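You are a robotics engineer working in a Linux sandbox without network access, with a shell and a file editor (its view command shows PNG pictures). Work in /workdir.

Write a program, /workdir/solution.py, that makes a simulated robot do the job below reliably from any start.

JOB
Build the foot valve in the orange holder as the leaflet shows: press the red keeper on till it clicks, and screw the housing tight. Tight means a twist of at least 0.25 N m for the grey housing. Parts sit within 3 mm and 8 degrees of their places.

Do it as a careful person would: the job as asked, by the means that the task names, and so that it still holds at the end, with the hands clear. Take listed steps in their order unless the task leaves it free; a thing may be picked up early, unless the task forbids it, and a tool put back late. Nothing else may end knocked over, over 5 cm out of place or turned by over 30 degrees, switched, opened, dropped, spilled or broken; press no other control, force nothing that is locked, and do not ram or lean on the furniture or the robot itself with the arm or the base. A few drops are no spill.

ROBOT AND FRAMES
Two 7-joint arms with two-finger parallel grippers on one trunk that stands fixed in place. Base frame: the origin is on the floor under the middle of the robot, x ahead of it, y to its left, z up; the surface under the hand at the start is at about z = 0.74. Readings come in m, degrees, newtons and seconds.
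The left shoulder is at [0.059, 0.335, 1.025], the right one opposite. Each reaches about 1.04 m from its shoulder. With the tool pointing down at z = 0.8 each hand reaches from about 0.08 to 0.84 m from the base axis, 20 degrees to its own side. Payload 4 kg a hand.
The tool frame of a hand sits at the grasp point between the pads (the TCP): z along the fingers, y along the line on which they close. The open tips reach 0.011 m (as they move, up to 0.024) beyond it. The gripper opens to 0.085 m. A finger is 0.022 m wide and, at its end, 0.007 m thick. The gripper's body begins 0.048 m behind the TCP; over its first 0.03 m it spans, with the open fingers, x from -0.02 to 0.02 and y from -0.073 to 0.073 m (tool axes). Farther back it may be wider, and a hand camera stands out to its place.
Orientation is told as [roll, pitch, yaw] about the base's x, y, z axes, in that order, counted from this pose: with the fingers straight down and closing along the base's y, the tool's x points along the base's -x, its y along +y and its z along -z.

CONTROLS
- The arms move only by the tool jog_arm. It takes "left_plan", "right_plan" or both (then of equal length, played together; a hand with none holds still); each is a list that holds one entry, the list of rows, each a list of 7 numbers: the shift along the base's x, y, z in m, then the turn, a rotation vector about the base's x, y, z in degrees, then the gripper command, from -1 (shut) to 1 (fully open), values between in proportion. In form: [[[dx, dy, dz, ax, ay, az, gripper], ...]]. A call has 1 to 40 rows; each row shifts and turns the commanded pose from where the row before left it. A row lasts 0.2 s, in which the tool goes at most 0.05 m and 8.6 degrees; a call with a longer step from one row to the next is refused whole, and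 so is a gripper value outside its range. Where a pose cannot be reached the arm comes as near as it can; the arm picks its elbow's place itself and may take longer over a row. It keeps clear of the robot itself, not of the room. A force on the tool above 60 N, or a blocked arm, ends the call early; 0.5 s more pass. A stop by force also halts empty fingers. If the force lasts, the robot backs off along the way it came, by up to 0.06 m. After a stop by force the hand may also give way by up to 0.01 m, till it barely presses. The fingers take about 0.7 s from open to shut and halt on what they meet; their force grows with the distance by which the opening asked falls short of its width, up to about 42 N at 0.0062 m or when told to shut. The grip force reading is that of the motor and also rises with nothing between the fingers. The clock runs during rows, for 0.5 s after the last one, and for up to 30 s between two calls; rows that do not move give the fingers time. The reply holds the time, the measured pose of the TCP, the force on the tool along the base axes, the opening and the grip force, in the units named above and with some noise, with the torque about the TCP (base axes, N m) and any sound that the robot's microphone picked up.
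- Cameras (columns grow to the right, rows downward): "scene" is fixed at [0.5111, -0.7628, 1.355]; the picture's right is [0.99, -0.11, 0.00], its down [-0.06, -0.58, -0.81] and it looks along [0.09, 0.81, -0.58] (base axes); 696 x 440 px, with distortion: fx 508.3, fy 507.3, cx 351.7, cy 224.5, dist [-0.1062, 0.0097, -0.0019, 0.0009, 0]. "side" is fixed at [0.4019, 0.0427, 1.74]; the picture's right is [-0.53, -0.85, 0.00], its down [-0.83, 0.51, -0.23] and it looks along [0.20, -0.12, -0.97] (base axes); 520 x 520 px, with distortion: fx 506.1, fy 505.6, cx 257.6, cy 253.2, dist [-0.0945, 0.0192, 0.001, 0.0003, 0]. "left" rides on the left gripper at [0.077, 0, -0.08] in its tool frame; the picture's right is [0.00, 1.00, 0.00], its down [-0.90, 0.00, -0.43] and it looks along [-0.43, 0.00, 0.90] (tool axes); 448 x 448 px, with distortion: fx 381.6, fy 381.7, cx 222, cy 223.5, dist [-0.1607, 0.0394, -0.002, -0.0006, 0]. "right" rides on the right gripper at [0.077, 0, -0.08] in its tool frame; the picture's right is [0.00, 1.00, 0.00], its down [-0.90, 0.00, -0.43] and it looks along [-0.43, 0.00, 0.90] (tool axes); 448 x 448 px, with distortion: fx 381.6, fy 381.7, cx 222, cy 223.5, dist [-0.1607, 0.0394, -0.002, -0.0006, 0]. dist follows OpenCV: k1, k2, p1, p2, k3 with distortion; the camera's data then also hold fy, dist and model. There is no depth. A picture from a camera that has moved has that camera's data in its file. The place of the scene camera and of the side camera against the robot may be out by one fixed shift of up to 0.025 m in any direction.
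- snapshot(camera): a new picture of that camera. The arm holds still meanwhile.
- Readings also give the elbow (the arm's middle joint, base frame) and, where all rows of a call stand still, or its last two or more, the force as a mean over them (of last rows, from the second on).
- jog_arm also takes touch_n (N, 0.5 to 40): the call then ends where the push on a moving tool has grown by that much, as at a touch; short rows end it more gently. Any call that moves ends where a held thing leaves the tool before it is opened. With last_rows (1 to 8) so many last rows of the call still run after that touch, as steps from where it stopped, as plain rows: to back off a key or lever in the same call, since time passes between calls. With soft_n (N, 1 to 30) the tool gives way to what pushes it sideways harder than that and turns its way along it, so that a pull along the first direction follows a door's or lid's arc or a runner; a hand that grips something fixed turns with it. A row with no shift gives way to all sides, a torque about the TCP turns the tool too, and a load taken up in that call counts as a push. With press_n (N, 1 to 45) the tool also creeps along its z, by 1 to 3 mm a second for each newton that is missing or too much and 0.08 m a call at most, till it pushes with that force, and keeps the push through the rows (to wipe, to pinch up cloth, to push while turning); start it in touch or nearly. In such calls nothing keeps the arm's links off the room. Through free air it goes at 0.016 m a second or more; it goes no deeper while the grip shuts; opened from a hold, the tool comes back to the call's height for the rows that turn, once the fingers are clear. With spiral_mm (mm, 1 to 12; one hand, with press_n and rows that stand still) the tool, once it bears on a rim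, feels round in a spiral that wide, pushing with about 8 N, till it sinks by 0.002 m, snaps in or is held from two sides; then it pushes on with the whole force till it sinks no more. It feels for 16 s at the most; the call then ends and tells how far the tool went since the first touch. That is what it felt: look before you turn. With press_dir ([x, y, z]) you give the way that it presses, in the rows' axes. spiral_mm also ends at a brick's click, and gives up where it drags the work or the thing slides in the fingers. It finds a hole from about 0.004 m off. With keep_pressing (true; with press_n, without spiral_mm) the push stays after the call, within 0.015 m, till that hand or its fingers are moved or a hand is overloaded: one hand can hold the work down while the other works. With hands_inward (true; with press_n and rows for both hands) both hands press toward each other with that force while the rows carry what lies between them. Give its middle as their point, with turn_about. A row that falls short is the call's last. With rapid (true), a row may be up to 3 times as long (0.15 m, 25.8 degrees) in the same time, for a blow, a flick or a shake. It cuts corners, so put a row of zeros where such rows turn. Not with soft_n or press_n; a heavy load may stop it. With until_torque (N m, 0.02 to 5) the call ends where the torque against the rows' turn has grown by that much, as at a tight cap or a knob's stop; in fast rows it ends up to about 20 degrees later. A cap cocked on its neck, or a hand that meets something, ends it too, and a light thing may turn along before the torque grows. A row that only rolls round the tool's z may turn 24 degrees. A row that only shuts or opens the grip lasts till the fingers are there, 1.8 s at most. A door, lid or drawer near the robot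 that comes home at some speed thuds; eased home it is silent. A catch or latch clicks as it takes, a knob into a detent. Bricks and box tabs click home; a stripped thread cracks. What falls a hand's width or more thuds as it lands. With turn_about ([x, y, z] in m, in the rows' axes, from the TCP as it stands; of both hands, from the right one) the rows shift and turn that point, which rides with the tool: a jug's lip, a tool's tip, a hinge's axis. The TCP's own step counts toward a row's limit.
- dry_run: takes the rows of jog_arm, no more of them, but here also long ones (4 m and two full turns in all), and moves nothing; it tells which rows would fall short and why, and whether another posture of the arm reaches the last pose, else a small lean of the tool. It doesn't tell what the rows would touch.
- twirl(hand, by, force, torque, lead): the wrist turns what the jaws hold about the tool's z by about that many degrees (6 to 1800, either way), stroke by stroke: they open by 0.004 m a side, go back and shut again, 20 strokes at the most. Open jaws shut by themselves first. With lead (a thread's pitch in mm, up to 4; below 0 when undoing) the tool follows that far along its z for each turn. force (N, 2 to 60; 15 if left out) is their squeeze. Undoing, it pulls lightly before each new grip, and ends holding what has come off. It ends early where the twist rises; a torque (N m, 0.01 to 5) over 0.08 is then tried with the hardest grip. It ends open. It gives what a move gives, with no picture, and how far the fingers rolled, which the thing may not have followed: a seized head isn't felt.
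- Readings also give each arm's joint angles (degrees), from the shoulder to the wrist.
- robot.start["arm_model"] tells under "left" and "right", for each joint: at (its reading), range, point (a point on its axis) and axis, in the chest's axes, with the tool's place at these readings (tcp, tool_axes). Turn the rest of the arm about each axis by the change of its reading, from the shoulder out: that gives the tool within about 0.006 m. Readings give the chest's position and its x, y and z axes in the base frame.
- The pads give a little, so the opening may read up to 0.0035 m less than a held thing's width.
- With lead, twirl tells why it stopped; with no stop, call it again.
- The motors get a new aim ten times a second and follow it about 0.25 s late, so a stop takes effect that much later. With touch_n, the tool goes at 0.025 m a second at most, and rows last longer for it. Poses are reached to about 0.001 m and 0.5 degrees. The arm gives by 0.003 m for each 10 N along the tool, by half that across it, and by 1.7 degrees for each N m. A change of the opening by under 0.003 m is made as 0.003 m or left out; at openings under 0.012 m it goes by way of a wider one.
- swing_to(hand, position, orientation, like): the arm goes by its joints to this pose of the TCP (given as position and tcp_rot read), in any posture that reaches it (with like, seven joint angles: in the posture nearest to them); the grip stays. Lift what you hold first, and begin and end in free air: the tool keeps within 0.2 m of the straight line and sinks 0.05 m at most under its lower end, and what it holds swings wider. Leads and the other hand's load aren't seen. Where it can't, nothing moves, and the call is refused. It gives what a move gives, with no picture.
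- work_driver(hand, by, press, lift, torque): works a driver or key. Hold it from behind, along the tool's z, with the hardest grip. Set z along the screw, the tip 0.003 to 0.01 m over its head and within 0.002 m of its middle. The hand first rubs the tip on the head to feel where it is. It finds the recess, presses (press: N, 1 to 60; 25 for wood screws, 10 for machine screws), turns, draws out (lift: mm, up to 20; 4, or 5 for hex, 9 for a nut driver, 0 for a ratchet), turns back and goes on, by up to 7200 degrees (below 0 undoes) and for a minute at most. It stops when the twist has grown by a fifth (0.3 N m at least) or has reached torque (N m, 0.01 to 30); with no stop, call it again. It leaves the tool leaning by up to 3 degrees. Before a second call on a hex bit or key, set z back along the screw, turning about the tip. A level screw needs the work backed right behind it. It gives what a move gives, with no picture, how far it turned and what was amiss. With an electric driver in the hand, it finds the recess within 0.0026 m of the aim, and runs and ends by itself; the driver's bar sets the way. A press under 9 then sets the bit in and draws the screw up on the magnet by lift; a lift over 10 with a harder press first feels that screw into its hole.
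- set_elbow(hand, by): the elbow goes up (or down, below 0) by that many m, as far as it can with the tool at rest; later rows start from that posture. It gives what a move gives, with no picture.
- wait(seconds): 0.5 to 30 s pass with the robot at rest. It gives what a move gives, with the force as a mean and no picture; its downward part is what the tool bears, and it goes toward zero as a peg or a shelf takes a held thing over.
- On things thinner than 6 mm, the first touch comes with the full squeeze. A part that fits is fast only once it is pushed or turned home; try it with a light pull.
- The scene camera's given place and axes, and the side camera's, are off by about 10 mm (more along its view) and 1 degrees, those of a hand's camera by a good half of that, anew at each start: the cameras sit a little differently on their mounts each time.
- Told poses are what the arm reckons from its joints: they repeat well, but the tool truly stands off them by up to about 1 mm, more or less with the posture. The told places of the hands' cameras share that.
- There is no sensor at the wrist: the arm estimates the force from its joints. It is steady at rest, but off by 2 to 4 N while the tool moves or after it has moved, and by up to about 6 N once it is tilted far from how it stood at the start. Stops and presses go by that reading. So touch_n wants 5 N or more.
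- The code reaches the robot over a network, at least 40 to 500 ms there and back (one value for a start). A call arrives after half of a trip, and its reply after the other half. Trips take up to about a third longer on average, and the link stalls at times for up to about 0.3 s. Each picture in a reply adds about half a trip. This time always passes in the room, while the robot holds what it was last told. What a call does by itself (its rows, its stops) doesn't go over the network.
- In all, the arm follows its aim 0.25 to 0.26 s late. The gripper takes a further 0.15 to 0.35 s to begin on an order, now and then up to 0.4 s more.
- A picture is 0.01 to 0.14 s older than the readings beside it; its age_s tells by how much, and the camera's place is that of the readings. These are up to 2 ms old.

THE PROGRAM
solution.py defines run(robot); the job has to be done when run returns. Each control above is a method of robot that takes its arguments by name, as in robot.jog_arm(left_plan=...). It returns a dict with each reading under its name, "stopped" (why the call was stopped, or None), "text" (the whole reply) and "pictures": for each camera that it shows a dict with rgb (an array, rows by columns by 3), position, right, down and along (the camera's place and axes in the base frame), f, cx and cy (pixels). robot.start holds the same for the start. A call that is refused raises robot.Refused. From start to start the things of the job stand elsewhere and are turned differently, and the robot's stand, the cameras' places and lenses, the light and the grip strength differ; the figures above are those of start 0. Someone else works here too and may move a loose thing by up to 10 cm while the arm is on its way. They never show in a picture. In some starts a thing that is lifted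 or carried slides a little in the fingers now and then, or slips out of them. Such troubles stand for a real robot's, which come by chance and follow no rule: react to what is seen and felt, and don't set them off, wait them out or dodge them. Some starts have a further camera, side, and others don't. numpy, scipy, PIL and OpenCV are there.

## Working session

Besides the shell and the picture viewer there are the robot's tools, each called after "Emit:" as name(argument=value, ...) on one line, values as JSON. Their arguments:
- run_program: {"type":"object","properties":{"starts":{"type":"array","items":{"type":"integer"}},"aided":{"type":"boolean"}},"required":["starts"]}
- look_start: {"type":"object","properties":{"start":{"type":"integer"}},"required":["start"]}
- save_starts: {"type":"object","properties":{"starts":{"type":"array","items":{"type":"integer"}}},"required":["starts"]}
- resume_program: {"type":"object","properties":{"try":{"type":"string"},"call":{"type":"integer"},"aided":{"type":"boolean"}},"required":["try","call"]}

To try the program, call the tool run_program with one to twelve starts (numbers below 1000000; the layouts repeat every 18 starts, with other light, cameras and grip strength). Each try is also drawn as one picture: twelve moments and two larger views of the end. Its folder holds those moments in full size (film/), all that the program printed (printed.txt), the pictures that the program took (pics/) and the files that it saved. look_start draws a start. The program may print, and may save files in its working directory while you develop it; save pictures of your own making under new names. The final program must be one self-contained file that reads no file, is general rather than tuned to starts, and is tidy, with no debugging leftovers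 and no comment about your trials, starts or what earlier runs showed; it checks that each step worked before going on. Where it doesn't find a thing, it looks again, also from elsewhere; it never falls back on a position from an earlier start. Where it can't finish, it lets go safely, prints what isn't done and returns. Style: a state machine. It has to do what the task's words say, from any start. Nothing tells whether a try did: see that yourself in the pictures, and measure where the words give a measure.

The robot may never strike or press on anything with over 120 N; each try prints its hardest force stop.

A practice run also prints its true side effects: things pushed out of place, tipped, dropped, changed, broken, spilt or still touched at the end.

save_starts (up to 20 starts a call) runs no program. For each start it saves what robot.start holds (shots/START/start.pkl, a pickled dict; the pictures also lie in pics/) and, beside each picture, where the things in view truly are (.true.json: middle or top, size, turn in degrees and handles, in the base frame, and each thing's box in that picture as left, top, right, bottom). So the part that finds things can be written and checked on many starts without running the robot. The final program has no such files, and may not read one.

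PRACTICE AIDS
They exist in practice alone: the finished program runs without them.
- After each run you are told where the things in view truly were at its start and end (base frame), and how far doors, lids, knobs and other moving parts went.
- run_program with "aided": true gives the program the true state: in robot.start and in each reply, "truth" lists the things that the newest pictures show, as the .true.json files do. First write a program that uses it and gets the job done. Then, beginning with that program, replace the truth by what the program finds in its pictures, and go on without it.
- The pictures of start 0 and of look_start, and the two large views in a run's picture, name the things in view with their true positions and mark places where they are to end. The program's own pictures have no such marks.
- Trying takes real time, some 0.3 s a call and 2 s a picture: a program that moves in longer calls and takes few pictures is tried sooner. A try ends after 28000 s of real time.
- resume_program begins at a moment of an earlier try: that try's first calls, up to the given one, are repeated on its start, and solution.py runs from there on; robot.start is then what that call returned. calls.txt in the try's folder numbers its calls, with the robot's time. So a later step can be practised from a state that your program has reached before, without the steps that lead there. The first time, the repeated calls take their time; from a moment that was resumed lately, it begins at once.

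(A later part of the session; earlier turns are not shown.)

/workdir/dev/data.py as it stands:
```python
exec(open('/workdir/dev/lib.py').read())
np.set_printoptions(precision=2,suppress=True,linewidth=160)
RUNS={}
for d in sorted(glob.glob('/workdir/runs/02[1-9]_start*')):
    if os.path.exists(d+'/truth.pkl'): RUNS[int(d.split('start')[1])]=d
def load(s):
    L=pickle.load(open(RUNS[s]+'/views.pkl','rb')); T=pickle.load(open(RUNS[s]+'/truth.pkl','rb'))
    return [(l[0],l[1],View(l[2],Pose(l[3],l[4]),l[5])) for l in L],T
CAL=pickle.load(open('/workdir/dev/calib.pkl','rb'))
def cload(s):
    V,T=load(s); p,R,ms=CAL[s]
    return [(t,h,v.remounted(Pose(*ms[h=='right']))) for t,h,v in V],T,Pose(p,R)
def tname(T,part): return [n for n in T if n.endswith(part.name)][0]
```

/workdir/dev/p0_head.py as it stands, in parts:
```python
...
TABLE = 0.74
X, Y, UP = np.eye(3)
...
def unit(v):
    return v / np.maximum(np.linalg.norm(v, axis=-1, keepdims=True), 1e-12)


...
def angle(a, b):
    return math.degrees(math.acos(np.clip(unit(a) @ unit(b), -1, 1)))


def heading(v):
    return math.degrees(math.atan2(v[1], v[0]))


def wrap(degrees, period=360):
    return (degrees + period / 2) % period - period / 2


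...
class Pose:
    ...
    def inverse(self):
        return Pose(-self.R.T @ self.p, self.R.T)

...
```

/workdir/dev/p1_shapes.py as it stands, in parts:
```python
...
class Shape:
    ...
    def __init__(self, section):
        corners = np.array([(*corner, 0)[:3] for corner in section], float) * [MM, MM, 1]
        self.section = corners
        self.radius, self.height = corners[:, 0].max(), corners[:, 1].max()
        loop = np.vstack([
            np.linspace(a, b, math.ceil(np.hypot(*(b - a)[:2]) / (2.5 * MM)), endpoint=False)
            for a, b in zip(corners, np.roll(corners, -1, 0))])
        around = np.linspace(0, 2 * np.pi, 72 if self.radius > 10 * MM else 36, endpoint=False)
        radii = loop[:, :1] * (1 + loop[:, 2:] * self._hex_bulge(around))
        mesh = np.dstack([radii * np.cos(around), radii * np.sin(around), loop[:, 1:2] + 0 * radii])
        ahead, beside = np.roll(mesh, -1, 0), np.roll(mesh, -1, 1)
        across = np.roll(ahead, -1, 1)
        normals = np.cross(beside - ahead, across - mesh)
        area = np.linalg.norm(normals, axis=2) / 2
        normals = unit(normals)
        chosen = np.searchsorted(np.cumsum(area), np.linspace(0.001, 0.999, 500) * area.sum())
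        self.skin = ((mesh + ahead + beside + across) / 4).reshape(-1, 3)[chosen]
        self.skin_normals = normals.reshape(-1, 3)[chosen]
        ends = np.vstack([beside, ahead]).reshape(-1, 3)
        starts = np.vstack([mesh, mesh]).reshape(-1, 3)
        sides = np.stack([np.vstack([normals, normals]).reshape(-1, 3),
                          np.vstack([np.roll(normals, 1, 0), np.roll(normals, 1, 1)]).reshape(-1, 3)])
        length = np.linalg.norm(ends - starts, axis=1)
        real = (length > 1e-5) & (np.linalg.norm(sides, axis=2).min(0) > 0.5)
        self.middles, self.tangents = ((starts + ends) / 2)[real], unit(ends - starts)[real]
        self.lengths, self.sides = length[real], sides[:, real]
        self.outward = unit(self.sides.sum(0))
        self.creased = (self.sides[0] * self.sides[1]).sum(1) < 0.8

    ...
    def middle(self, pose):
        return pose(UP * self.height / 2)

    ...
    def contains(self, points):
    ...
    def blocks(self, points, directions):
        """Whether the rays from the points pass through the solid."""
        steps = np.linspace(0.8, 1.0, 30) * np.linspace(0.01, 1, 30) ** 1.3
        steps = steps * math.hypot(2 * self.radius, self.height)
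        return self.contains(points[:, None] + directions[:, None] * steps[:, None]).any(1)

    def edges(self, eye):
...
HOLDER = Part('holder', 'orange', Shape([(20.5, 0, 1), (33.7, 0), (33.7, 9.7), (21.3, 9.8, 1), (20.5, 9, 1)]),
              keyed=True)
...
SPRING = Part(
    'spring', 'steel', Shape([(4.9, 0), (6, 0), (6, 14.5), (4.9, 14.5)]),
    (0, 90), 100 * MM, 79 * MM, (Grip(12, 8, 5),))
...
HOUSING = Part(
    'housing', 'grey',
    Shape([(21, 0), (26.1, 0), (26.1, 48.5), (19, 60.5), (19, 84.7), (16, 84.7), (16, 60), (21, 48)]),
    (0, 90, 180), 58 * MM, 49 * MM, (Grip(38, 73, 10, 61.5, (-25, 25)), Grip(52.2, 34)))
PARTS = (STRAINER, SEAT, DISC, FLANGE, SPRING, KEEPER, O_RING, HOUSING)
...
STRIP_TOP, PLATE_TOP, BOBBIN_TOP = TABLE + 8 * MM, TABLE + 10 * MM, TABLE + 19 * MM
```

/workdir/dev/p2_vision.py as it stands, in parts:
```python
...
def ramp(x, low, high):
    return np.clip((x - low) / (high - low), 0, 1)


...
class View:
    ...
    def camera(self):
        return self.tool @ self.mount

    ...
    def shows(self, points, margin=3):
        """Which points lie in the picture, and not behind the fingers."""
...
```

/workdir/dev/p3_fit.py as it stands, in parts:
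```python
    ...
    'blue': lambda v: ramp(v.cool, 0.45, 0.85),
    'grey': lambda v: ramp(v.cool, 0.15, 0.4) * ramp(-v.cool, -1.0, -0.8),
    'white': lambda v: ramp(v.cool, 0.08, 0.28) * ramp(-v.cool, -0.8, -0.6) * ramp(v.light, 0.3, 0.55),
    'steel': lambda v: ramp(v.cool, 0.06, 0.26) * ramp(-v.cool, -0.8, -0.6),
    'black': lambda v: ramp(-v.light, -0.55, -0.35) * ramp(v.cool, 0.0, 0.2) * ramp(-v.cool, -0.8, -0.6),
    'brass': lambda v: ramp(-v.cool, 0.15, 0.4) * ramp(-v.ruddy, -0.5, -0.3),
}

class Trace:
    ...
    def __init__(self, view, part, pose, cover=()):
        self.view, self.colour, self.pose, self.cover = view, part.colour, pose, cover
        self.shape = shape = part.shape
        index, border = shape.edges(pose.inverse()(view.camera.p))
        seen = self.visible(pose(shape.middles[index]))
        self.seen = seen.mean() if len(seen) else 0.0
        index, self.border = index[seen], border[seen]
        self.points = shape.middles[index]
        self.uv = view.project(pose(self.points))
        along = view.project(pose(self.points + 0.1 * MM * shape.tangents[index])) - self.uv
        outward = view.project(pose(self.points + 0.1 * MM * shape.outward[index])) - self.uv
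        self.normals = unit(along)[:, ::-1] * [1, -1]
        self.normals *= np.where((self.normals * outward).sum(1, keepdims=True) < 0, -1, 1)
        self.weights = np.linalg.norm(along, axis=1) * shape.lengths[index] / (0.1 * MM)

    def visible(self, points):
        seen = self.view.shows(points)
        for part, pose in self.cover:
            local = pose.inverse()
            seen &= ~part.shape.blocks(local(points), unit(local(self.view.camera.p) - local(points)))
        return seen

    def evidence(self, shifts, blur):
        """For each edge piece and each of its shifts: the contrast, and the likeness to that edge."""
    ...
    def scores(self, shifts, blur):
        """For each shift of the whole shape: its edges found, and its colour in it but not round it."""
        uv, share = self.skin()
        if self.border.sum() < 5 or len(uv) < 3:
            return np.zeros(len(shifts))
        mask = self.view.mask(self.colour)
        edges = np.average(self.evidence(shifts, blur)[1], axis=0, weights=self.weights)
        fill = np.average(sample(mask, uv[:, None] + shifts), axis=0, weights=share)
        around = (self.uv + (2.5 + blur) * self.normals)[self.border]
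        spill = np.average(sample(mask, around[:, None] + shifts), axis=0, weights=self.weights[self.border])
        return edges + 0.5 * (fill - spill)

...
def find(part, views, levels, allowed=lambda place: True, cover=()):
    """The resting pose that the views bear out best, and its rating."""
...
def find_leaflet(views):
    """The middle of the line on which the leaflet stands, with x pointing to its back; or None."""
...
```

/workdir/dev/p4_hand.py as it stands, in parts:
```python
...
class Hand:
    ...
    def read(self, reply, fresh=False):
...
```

```bash
cd /workdir; python3 - <<'E'
s=open('dev/p3_fit.py').read()
s=s.replace("""    'black': lambda v: ramp(-v.light, -0.55, -0.35) * ramp(v.cool, 0.0, 0.2) * ramp(-v.cool, -0.8, -0.6),
    'brass': lambda v: ramp(-v.cool, 0.15, 0.4) * ramp(-v.ruddy, -0.5, -0.3),
""","""    'black': lambda v: ramp(v.light, 0.55, 0.35) * ramp(v.cool - v.light, -0.58, -0.32) * ramp(v.cool, 0.8, 0.6),
    'brass': lambda v: ramp(0.9 * np.maximum(v.light - 1.1, 0) - v.cool, 0.17, 0.38) * ramp(v.ruddy, 0.5, 0.3),
""").replace("ramp(-v.cool, -1.0, -0.8)","ramp(v.cool, 1.0, 0.8)").replace("ramp(-v.cool, -0.8, -0.6)","ramp(v.cool, 0.8, 0.6)")
s=s.replace('''        edges = np.average(self.evidence(shifts, blur)[1], axis=0, weights=self.weights)
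''','''        evidence = self.evidence(shifts, blur)[1]
        outline = np.average(evidence[self.border], axis=0, weights=self.weights[self.border])
        inner = self.weights * ~self.border
        details = inner @ (evidence - 0.15) / max(self.weights[self.border].sum(), inner.sum() / 1.5)
''').replace("return edges + 0.5 * (fill - spill)","return outline + details + 0.5 * (fill - spill)")
s=s.replace('''        self.view, self.colour, self.pose, self.cover = view, part.colour, pose, cover
        self.shape = shape = part.shape
''','''        self.view, self.colour, self.pose, self.shape = view, part.colour, pose, part.shape
        shape, eye = part.shape, view.camera.p
        sight = unit(shape.middle(pose) - eye)
        self.cover = [(other.shape, at.inverse()) for other, at in cover
                      if np.linalg.norm(np.cross(other.shape.middle(at) - eye, sight)) < other.shape.bulk + shape.bulk]
''')
s=s.replace('''        for part, pose in self.cover:
            local = pose.inverse()
            seen &= ~part.shape.blocks(''','''        for shape, local in self.cover:
            seen &= ~shape.blocks(''').replace("pose.inverse()(view.camera.p))\n        seen","pose.inverse()(eye))\n        seen")
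open('dev/p3_fit.py','w').write(s)
s=open('dev/p1_shapes.py').read()
s=s.replace('''        loop = np.vstack([''','''        self.bulk = math.hypot(self.radius, self.height / 2)
        loop = np.vstack([''')
s=s.replace('''        steps = np.linspace(0.8, 1.0, 30) * np.linspace(0.01, 1, 30) ** 1.3
        steps = steps * math.hypot(2 * self.radius, self.height)
        return self.contains(points[:, None] + directions[:, None] * steps[:, None]).any(1)
''','''        nearest = ((UP * self.height / 2 - points) * directions).sum(1, keepdims=True)
        first, last = np.maximum(nearest - self.bulk, 0), np.maximum(nearest + self.bulk, 0)
        steps = first + (last - first) * np.linspace(0.01, 1, 30) ** 1.3
        return self.contains(points[:, None] + directions[:, None] * steps[..., None]).any(1)
''')
open('dev/p1_shapes.py','w').write(s)
E
cat > /tmp/f.py <<'E'
exec(open('dev/data.py').read())
import time
LEV=[TABLE,STRIP_TOP,BOBBIN_TOP,PLATE_TOP]
for s in (list(map(int,sys.argv[1:])) or sorted(RUNS)):
    V,T,H=cload(s); sv=[v for t,h,v in V if t=='survey']; t0=time.time()
    Lf=find_leaflet(sv); known={HOLDER:H}
    def allowed(p):
        q=Lf.inverse()(p); r=np.abs(H.inverse()(p))[:2]-[.035,.045]; return (q[0]<0 or abs(q[1])>.33) and p[0]>.27 and abs(p[1])<.55 and np.linalg.norm(r)>.008
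    for part in sorted(PARTS,key=lambda p:-p.shape.bulk):
        n=tname(T,part); c=np.array(T[n]['centre']); o=''
        for views in (sv,[v for t,h,v in V if t==n]):
            t0=time.time(); sc,p=find(part,views,LEV,allowed,[(a,b) for a,b in known.items() if a is not part])
            if p is None: o+=f' | NONE({len(views)})'; continue
            known[part]=p
            e=(part.shape.middle(p)-c)*1e3; tilt=angle(p.axis,UP); da=wrap(heading(p.axis)-T[n]['yaw']) if tilt>45 else (wrap(heading(p.R[:,0])-30-T[n]['yaw'],60) if part.keyed else 0)
            bad=np.abs(e).max()>2.5 or abs(tilt-T[n]['tilt'])>5 and part is not SPRING or abs(wrap(da,180))>3 and part is HOUSING
            o+=f' | {sc:.2f} {np.round(e,1)} tilt {tilt:.0f} da {da:.0f} n{sum(v.shows(c[None])[0] for v in views)} {time.time()-t0:.1f}s'+(' BAD' if bad else '')
        print('%-9s'%part.name,s,o,flush=True)
E
python3 /tmp/f.py 18 19 20 21 22 23 24 > /tmp/o1 & python3 /tmp/f.py 25 26 28 30 31 32 33 34 >/tmp/o2; wait; cat /tmp/o1 /tmp/o2 | sort > /tmp/o; grep -E "BAD|NONE|^flange|^spring" /tmp/o; awk '{print $1,$4}' /tmp/o | sort -k1,1 -k2n | awk '{a[$1]=a[$1]" "$2}END{for(k in a)print k,a[k]}'
```

```text
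flange    18  | 1.52 [ 0.6 -0.6  0. ] tilt 0 da 0 n2 2.2s | 1.55 [ 1.  -0.6  0. ] tilt 0 da 0 n2 0.8s
flange    19  | 1.60 [ 0.5 -0.6  0. ] tilt 0 da 0 n2 2.7s | 1.58 [ 0.4 -0.8  0. ] tilt 0 da 0 n2 0.8s
flange    20  | 1.60 [ 0.2 -0.1 -0. ] tilt 0 da 0 n3 3.7s | 1.61 [ 0.2 -0.2  0. ] tilt 0 da 0 n2 0.8s
flange    21  | 1.58 [-0.5  0.7 -0. ] tilt 0 da 0 n4 2.2s | 1.64 [-0.5  0.7 -0. ] tilt 0 da 0 n2 0.8s
flange    22  | 1.46 [-0.6  0.4  0. ] tilt 0 da 0 n2 3.4s | 1.62 [-0.6  0.6 -0. ] tilt 0 da 0 n2 0.9s
flange    23  | 1.58 [-0.3  0.   0. ] tilt 0 da 0 n4 2.6s | 1.63 [-0.3  0.1  0. ] tilt 0 da 0 n2 0.9s
flange    24  | 1.33 [ 0.8 -0.4  0. ] tilt 0 da 0 n2 2.5s | 1.59 [ 0.9  0.3 -0. ] tilt 0 da 0 n2 0.9s
flange    25  | 1.29 [ 0.2 -0.3 -0. ] tilt 0 da 0 n3 2.9s | 1.33 [ 0.  -0.2  0. ] tilt 0 da 0 n2 0.8s
flange    26  | 1.38 [ 0.  -0.1  0. ] tilt 0 da 0 n2 1.2s | 1.62 [-0.9 -0.4  0. ] tilt 0 da 0 n2 0.8s
flange    28  | 1.47 [-1.1  0.8 -0. ] tilt 0 da 0 n2 3.2s | 1.55 [-1.3  0.3 -0. ] tilt 0 da 0 n2 0.8s
flange    30  | 1.52 [0.1 0.7 0. ] tilt 0 da 0 n4 4.6s | 1.48 [0.3 0.3 0. ] tilt 0 da 0 n2 0.8s
flange    31  | 1.52 [ 0.2 -0.1  0. ] tilt 0 da 0 n3 3.3s | 1.54 [-0.9 -0.7 -0. ] tilt 0 da 0 n2 0.8s
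flange    32  | 0.84 [-0.3  0.3 -0. ] tilt 0 da 0 n4 4.4s | 1.60 [-1.2  0.3  0. ] tilt 0 da 0 n2 1.0s
flange    33  | 1.49 [0.3 0.  0. ] tilt 0 da 0 n4 2.4s | 1.64 [-0.1 -0.1 -0. ] tilt 0 da 0 n2 0.9s
flange    34  | 1.22 [-1.4 -0.3  0. ] tilt 0 da 0 n1 3.0s | 1.56 [-0.9 -0.6  0. ] tilt 0 da 0 n2 1.0s
keeper    23  | 1.58 [ 0.  -0.1 -0.3] tilt 0 da 0 n2 2.5s | 1.60 [ 0.2  3.6 -9.2] tilt 0 da 0 n1 0.3s BAD
keeper    32  | 1.04 [ 3.5 -3.5 -9.2] tilt 0 da 0 n3 2.8s BAD | 1.46 [-0.5  0.3 -0.3] tilt 0 da 0 n2 0.5s
seat      32  | 1.64 [-0.9 -0.3  7.8] tilt 0 da 0 n1 1.4s BAD | 1.50 [ 0.5 -0.1 -0.1] tilt 0 da 0 n2 1.2s
seat      34  | 1.35 [-0.9 -0.4  7.8] tilt 0 da 0 n2 3.6s BAD | 1.23 [-1.4 -0.7 -0.1] tilt 0 da 0 n2 1.2s
spring    18  | 1.09 [196.   98.1   0.3] tilt 0 da 0 n4 3.5s BAD | 1.20 [-0.  -0.3  0.3] tilt 0 da 0 n2 0.7s
spring    19  | 1.11 [222.8 109.8  -1. ] tilt 90 da -34 n2 3.5s BAD | 1.14 [-0.3 -0.6  0.3] tilt 0 da 0 n2 0.8s
spring    20  | 1.06 [-0.1  0.2  0.3] tilt 0 da 0 n3 3.5s | 1.16 [-0.3  0.   0.3] tilt 0 da 0 n2 0.9s
spring    21  | 0.92 [-121.4   62.4   -1. ] tilt 90 da 122 n3 4.1s BAD | 1.22 [-0.2  0.4  0.3] tilt 0 da 0 n2 0.7s
spring    22  | 1.11 [-0.1  0.4  0.3] tilt 0 da 0 n3 3.4s | 1.17 [-0.3  0.1  0.3] tilt 0 da 0 n2 1.0s
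spring    23  | 0.79 [-131.8  -16.9   -9. ] tilt 90 da -175 n2 4.1s BAD | 0.69 [-124.5  -18.     1. ] tilt 90 da 29 n1 0.4s BAD
spring    24  | 1.16 [  11.3 -164.1   -1. ] tilt 90 da -166 n2 4.5s BAD | 1.11 [-0.1 -0.   0.2] tilt 0 da 0 n2 1.0s
spring    25  | 1.14 [ 63.9 428.1  -1. ] tilt 90 da -175 n2 3.6s BAD | 0.94 [-0.2 -0.2  0.3] tilt 0 da 0 n2 0.6s
spring    26  | 0.71 [-0.7  1.9  0. ] tilt 90 da -82 n4 3.5s | 0.74 [-0.1  2.8  0. ] tilt 90 da 88 n2 1.0s BAD
spring    28  | 1.34 [-248.7 -104.4    9. ] tilt 90 da -149 n2 3.1s BAD | 1.21 [-0.8  0.6  0.2] tilt 0 da 0 n2 0.6s
spring    30  | 1.38 [-192.7  228.6   -1. ] tilt 90 da 73 n2 3.9s BAD | 1.07 [-0.7  0.7  0.3] tilt 0 da 0 n2 0.7s
spring    31  | 1.28 [ 59.  333.5  -1. ] tilt 90 da -166 n2 3.6s BAD | 1.22 [-1.3  0.6  0.2] tilt 0 da 0 n2 0.5s
spring    32  | 1.10 [-232.8  233.7   -1. ] tilt 90 da 53 n2 3.4s BAD | 1.22 [-16.8  52.1  -1. ] tilt 90 da 118 n2 0.9s BAD
spring    33  | 0.96 [ 78.8 104.3  18. ] tilt 90 da 166 n4 4.3s BAD | 1.35 [0.2 0.3 0.2] tilt 0 da 0 n2 0.7s
spring    34  | 1.01 [-245.4  214.2   -1. ] tilt 90 da -121 n2 4.4s BAD | 1.22 [-1.5 -0.1  0.3] tilt 0 da 0 n2 0.7s
flange  0.84 1.22 1.29 1.33 1.38 1.46 1.47 1.49 1.52 1.52 1.52 1.58 1.58 1.60 1.60
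strainer  1.61 1.61 1.63 1.65 1.66 1.67 1.68 1.69 1.71 1.73 1.76 1.78 1.79 1.80 1.83
seat  1.20 1.25 1.35 1.37 1.41 1.41 1.43 1.44 1.45 1.45 1.47 1.49 1.51 1.52 1.64
spring  0.71 0.79 0.92 0.96 1.01 1.06 1.09 1.10 1.11 1.11 1.14 1.16 1.28 1.34 1.38
disc  1.37 1.39 1.39 1.44 1.44 1.45 1.45 1.45 1.45 1.47 1.48 1.48 1.50 1.51 1.55
o-ring  1.16 1.17 1.21 1.23 1.25 1.27 1.29 1.30 1.30 1.32 1.32 1.32 1.33 1.33 1.36
keeper  1.04 1.34 1.36 1.44 1.50 1.50 1.52 1.54 1.54 1.55 1.56 1.57 1.57 1.58 1.58
housing  1.00 1.04 1.10 1.14 1.17 1.20 1.24 1.25 1.25 1.27 1.28 1.29 1.29 1.31 1.31
```

```bash
cd /workdir; ls; ls dev; wc -l dev/p*.py; cat dev/p0_head.py dev/p1_shapes.py
```

```text
dev
pics
runs
shots
solution.py
start0
base.py
calib.pkl
data.py
e1.py
e2.py
e3.py
e4.py
e5.py
e6.py
e7.py
e8.py
e9.py
exp_arm.py
g1.py
geo0.py
geo1.py
geo2.py
geo3.py
geo4.py
geo5.py
geofit.py
holders.json
holders.py
layouts.py
lib.py
mont.py
p0_head.py
p1_shapes.py
p2_vision.py
p3_fit.py
p4_hand.py
showlog.py
   83 dev/p0_head.py
  145 dev/p1_shapes.py
   96 dev/p2_vision.py
  257 dev/p3_fit.py
  165 dev/p4_hand.py
  746 total
"""Build the foot valve in the orange holder, in the order of the leaflet."""
import copy
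import itertools
import math
from enum import Enum, auto
from typing import NamedTuple

import cv2
import numpy as np
from scipy.spatial.transform import Rotation

MM = 0.001
TABLE = 0.74
X, Y, UP = np.eye(3)
POINTING_DOWN = np.diag([-1.0, 1.0, -1.0])


# ---------------------------------------------------------------- geometry

def unit(v):
    return v / np.maximum(np.linalg.norm(v, axis=-1, keepdims=True), 1e-12)


def turn(axis, degrees=1.0):
    """The rotation matrix for the rotation vector axis * degrees."""
    return Rotation.from_rotvec(np.asarray(axis, float) * degrees, degrees=True).as_matrix()


def rotvec(matrix):
    return Rotation.from_matrix(matrix).as_rotvec(degrees=True)


def angle(a, b):
    return math.degrees(math.acos(np.clip(unit(a) @ unit(b), -1, 1)))


def heading(v):
    return math.degrees(math.atan2(v[1], v[0]))


def wrap(degrees, period=360):
    return (degrees + period / 2) % period - period / 2


def align(a, b):
    """The smallest rotation that takes the direction a to the direction b."""
    axis = np.cross(a, b)
    return turn(unit(axis) if np.linalg.norm(axis) > 1e-9 else X, angle(a, b))


class Pose:
    """A place p and axes R. Poses compose with @ and map points when called."""

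    def __init__(self, p, R=np.eye(3)):
        self.p, self.R = np.array(p, float), R

    def __call__(self, points):
        return points @ self.R.T + self.p

    def __matmul__(self, other):
        return Pose(self(other.p), self.R @ other.R)

    @property
    def axis(self):
        return self.R[:, 2]

    def inverse(self):
        return Pose(-self.R.T @ self.p, self.R.T)

    def moved(self, shift, spin=(0, 0, 0)):
        return Pose(self.p + shift, turn(spin) @ self.R)


def tool_pose(position, yaw=0.0, lean=0.0):
    """A tool that closes level and leans its fingers away from its camera's side."""
    return Pose(position, turn(UP, yaw) @ turn(Y, -lean) @ POINTING_DOWN)


def fingertip(opening):
    """How far the tips reach beyond the TCP: the fingers swing on links as they close."""
    return math.sqrt(0.0575 ** 2 - (opening / 2 - 0.0055) ** 2) - 0.033


# ---------------------------------------------------------------- the parts' shapes

class Shape:
    """A turned solid. Its section is a loop of (radius, height[, is hexagonal]) in mm."""

    def __init__(self, section):
        corners = np.array([(*corner, 0)[:3] for corner in section], float) * [MM, MM, 1]
        self.section = corners
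        self.radius, self.height = corners[:, 0].max(), corners[:, 1].max()
        self.bulk = math.hypot(self.radius, self.height / 2)
        loop = np.vstack([
            np.linspace(a, b, math.ceil(np.hypot(*(b - a)[:2]) / (2.5 * MM)), endpoint=False)
            for a, b in zip(corners, np.roll(corners, -1, 0))])
        around = np.linspace(0, 2 * np.pi, 72 if self.radius > 10 * MM else 36, endpoint=False)
        radii = loop[:, :1] * (1 + loop[:, 2:] * self._hex_bulge(around))
        mesh = np.dstack([radii * np.cos(around), radii * np.sin(around), loop[:, 1:2] + 0 * radii])
        ahead, beside = np.roll(mesh, -1, 0), np.roll(mesh, -1, 1)
        across = np.roll(ahead, -1, 1)
        normals = np.cross(beside - ahead, across - mesh)
        area = np.linalg.norm(normals, axis=2) / 2
        normals = unit(normals)
        chosen = np.searchsorted(np.cumsum(area), np.linspace(0.001, 0.999, 500) * area.sum())
        self.skin = ((mesh + ahead + beside + across) / 4).reshape(-1, 3)[chosen]
        self.skin_normals = normals.reshape(-1, 3)[chosen]
        ends = np.vstack([beside, ahead]).reshape(-1, 3)
        starts = np.vstack([mesh, mesh]).reshape(-1, 3)
        sides = np.stack([np.vstack([normals, normals]).reshape(-1, 3),
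                          np.vstack([np.roll(normals, 1, 0), np.roll(normals, 1, 1)]).reshape(-1, 3)])
        length = np.linalg.norm(ends - starts, axis=1)
        real = (length > 1e-5) & (np.linalg.norm(sides, axis=2).min(0) > 0.5)
        self.middles, self.tangents = ((starts + ends) / 2)[real], unit(ends - starts)[real]
        self.lengths, self.sides = length[real], sides[:, real]
        self.outward = unit(self.sides.sum(0))
        self.creased = (self.sides[0] * self.sides[1]).sum(1) < 0.8

    @staticmethod
    def _hex_bulge(around):
        return 1 / np.cos(around % (np.pi / 3) - np.pi / 6) - 1

    def middle(self, pose):
        return pose(UP * self.height / 2)

    def lowest(self, pose):
        lean = math.hypot(*pose.axis[:2])
        return pose.p[2] + (self.section[:, 1] * pose.axis[2] - self.section[:, 0] * lean).min()

    def resting(self, place, level, tilt=0.0, azimuth=0.0):
        """The pose with its middle over the place, tipped toward the azimuth, on a surface at the level."""
        pose = Pose(np.zeros(3), turn(UP, azimuth) @ turn(Y, tilt))
        return pose.moved([*(place - self.middle(pose))[:2], level - self.lowest(pose)])

    def nudged(self, pose, shift, spin=(0, 0, 0)):
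        """The pose shifted, and turned about the shape's middle."""
        offset = self.middle(pose) - pose.p
        return pose.moved(shift + offset - turn(spin) @ offset, spin)

    def contains(self, points):
        radius, z = np.hypot(points[..., 0], points[..., 1]), points[..., 2]
        bulge = self._hex_bulge(np.arctan2(points[..., 1], points[..., 0]))
        inside = np.zeros(z.shape, bool)
        for (r0, z0, hex0), (r1, z1, hex1) in zip(self.section, np.roll(self.section, -1, 0)):
            if z0 != z1:
                wall = (r0 + (r1 - r0) * (z - z0) / (z1 - z0)) * (1 + hex0 * hex1 * bulge)
                inside ^= ((z0 > z) != (z1 > z)) & (radius < wall)
        return inside

    def blocks(self, points, directions):
        """Whether the rays from the points pass through the solid."""
        nearest = ((UP * self.height / 2 - points) * directions).sum(1, keepdims=True)
        first, last = np.maximum(nearest - self.bulk, 0), np.maximum(nearest + self.bulk, 0)
        steps = first + (last - first) * np.linspace(0.01, 1, 30) ** 1.3
        return self.contains(points[:, None] + directions[:, None] * steps[..., None]).any(1)

    def edges(self, eye):
        """The edges seen from the eye, and which of them border on the background."""
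        sight = unit(eye - self.middles)
        facing = (self.sides * sight).sum(2) > 0
        grazing = facing[0] != facing[1]
        index = np.flatnonzero(grazing | (self.creased & facing[0]))
        lifted = self.middles[index] + 0.3 * MM * self.outward[index]
        seen = ~self.blocks(lifted, sight[index])
        index, lifted = index[seen], lifted[seen]
        return index, grazing[index] & ~self.blocks(lifted, -sight[index])


def ring_section(radius, wall):
    around = np.radians(np.arange(-90, 270, 30))
    return [(radius + wall * math.cos(a), wall + wall * math.sin(a)) for a in around]


class Grip(NamedTuple):
    """A way to hold a part across its axis, in mm and degrees."""
    width: float
    height: float
    depth: float = 7
    floor: float = -math.inf
    leans: tuple = (-180, 180)


class Part(NamedTuple):
    """A part: how it looks, how it can rest, where it goes over the holder's floor, how to hold it."""
    name: str
    colour: str
    shape: Shape
    tilts: tuple = (0,)
    entry: float = 0.0
    seat: float = 0.0
    grips: tuple = ()
    keyed: bool = False


HOLDER = Part('holder', 'orange', Shape([(20.5, 0, 1), (33.7, 0), (33.7, 9.7), (21.3, 9.8, 1), (20.5, 9, 1)]),
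              keyed=True)
STRAINER = Part(
    'strainer', 'blue',
    Shape([(0, 0), (20, 0, 1), (20, 11, 1), (19.9, 11), (19.9, 41.5), (25.5, 41.5), (25.5, 45.5),
           (20.3, 45.5), (20.3, 57.5), (17.5, 57.5), (17.5, 51.5), (14, 51.5), (14, 11), (0, 11)]),
    (0, 85, 180), 10 * MM, 0.0, (Grip(40.6, 55, 8, 46.5, (-30, 30)), Grip(51, 43.5)), keyed=True)
SEAT = Part(
    'seat', 'white', Shape([(0, 0), (16.8, 0), (16.8, 11), (3, 11), (3, 46.7), (2, 47.7), (0, 47.7)]),
    (0, 90, 111), 58 * MM, 52 * MM, (Grip(6, 35, 8, 13), Grip(33.6, 8, 7)))
DISC = Part(
    'disc', 'black', Shape([(3.4, 0), (16, 0), (16, 4.3), (3.4, 4.3)]),
    (0,), 100 * MM, 64 * MM, (Grip(32, 3.3, 5.3, leans=(-20, 20)),))
FLANGE = Part(
    'flange', 'brass', Shape([(3.5, 0), (13.9, 0), (13.9, 3), (6.9, 3), (6.9, 10), (3.5, 10)]),
    (0, 135, 180), 100 * MM, 69 * MM, (Grip(13.8, 8.8, 5, 3.6, (-20, 20)), Grip(27.8, 1.5, 5)))
SPRING = Part(
    'spring', 'steel', Shape([(4.9, 0), (6, 0), (6, 14.5), (4.9, 14.5)]),
    (0, 90), 100 * MM, 79 * MM, (Grip(12, 8, 5),))
KEEPER = Part(
    'keeper', 'red', Shape([(3.2, 0), (8.9, 0), (8.9, 9.5), (0, 9.5), (0, 7), (3.2, 7)]),
    (0, 90, 180), 100 * MM, 96 * MM, (Grip(17.8, 5.5, 6.5),))
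O_RING = Part(
    'o-ring', 'black', Shape(ring_section(22.9, 1.9)),
    (0,), 58 * MM, 46 * MM, (Grip(49.6, 1.9, 10.9, leans=(-10, 10)),))
HOUSING = Part(
    'housing', 'grey',
    Shape([(21, 0), (26.1, 0), (26.1, 48.5), (19, 60.5), (19, 84.7), (16, 84.7), (16, 60), (21, 48)]),
    (0, 90, 180), 58 * MM, 49 * MM, (Grip(38, 73, 10, 61.5, (-25, 25)), Grip(52.2, 34)))
PARTS = (STRAINER, SEAT, DISC, FLANGE, SPRING, KEEPER, O_RING, HOUSING)
STRIPS = {(DISC, O_RING): (0.15, 0.06), (FLANGE, KEEPER): (0.165, 0.06)}
STRIP_TOP, PLATE_TOP, BOBBIN_TOP = TABLE + 8 * MM, TABLE + 10 * MM, TABLE + 19 * MM
```

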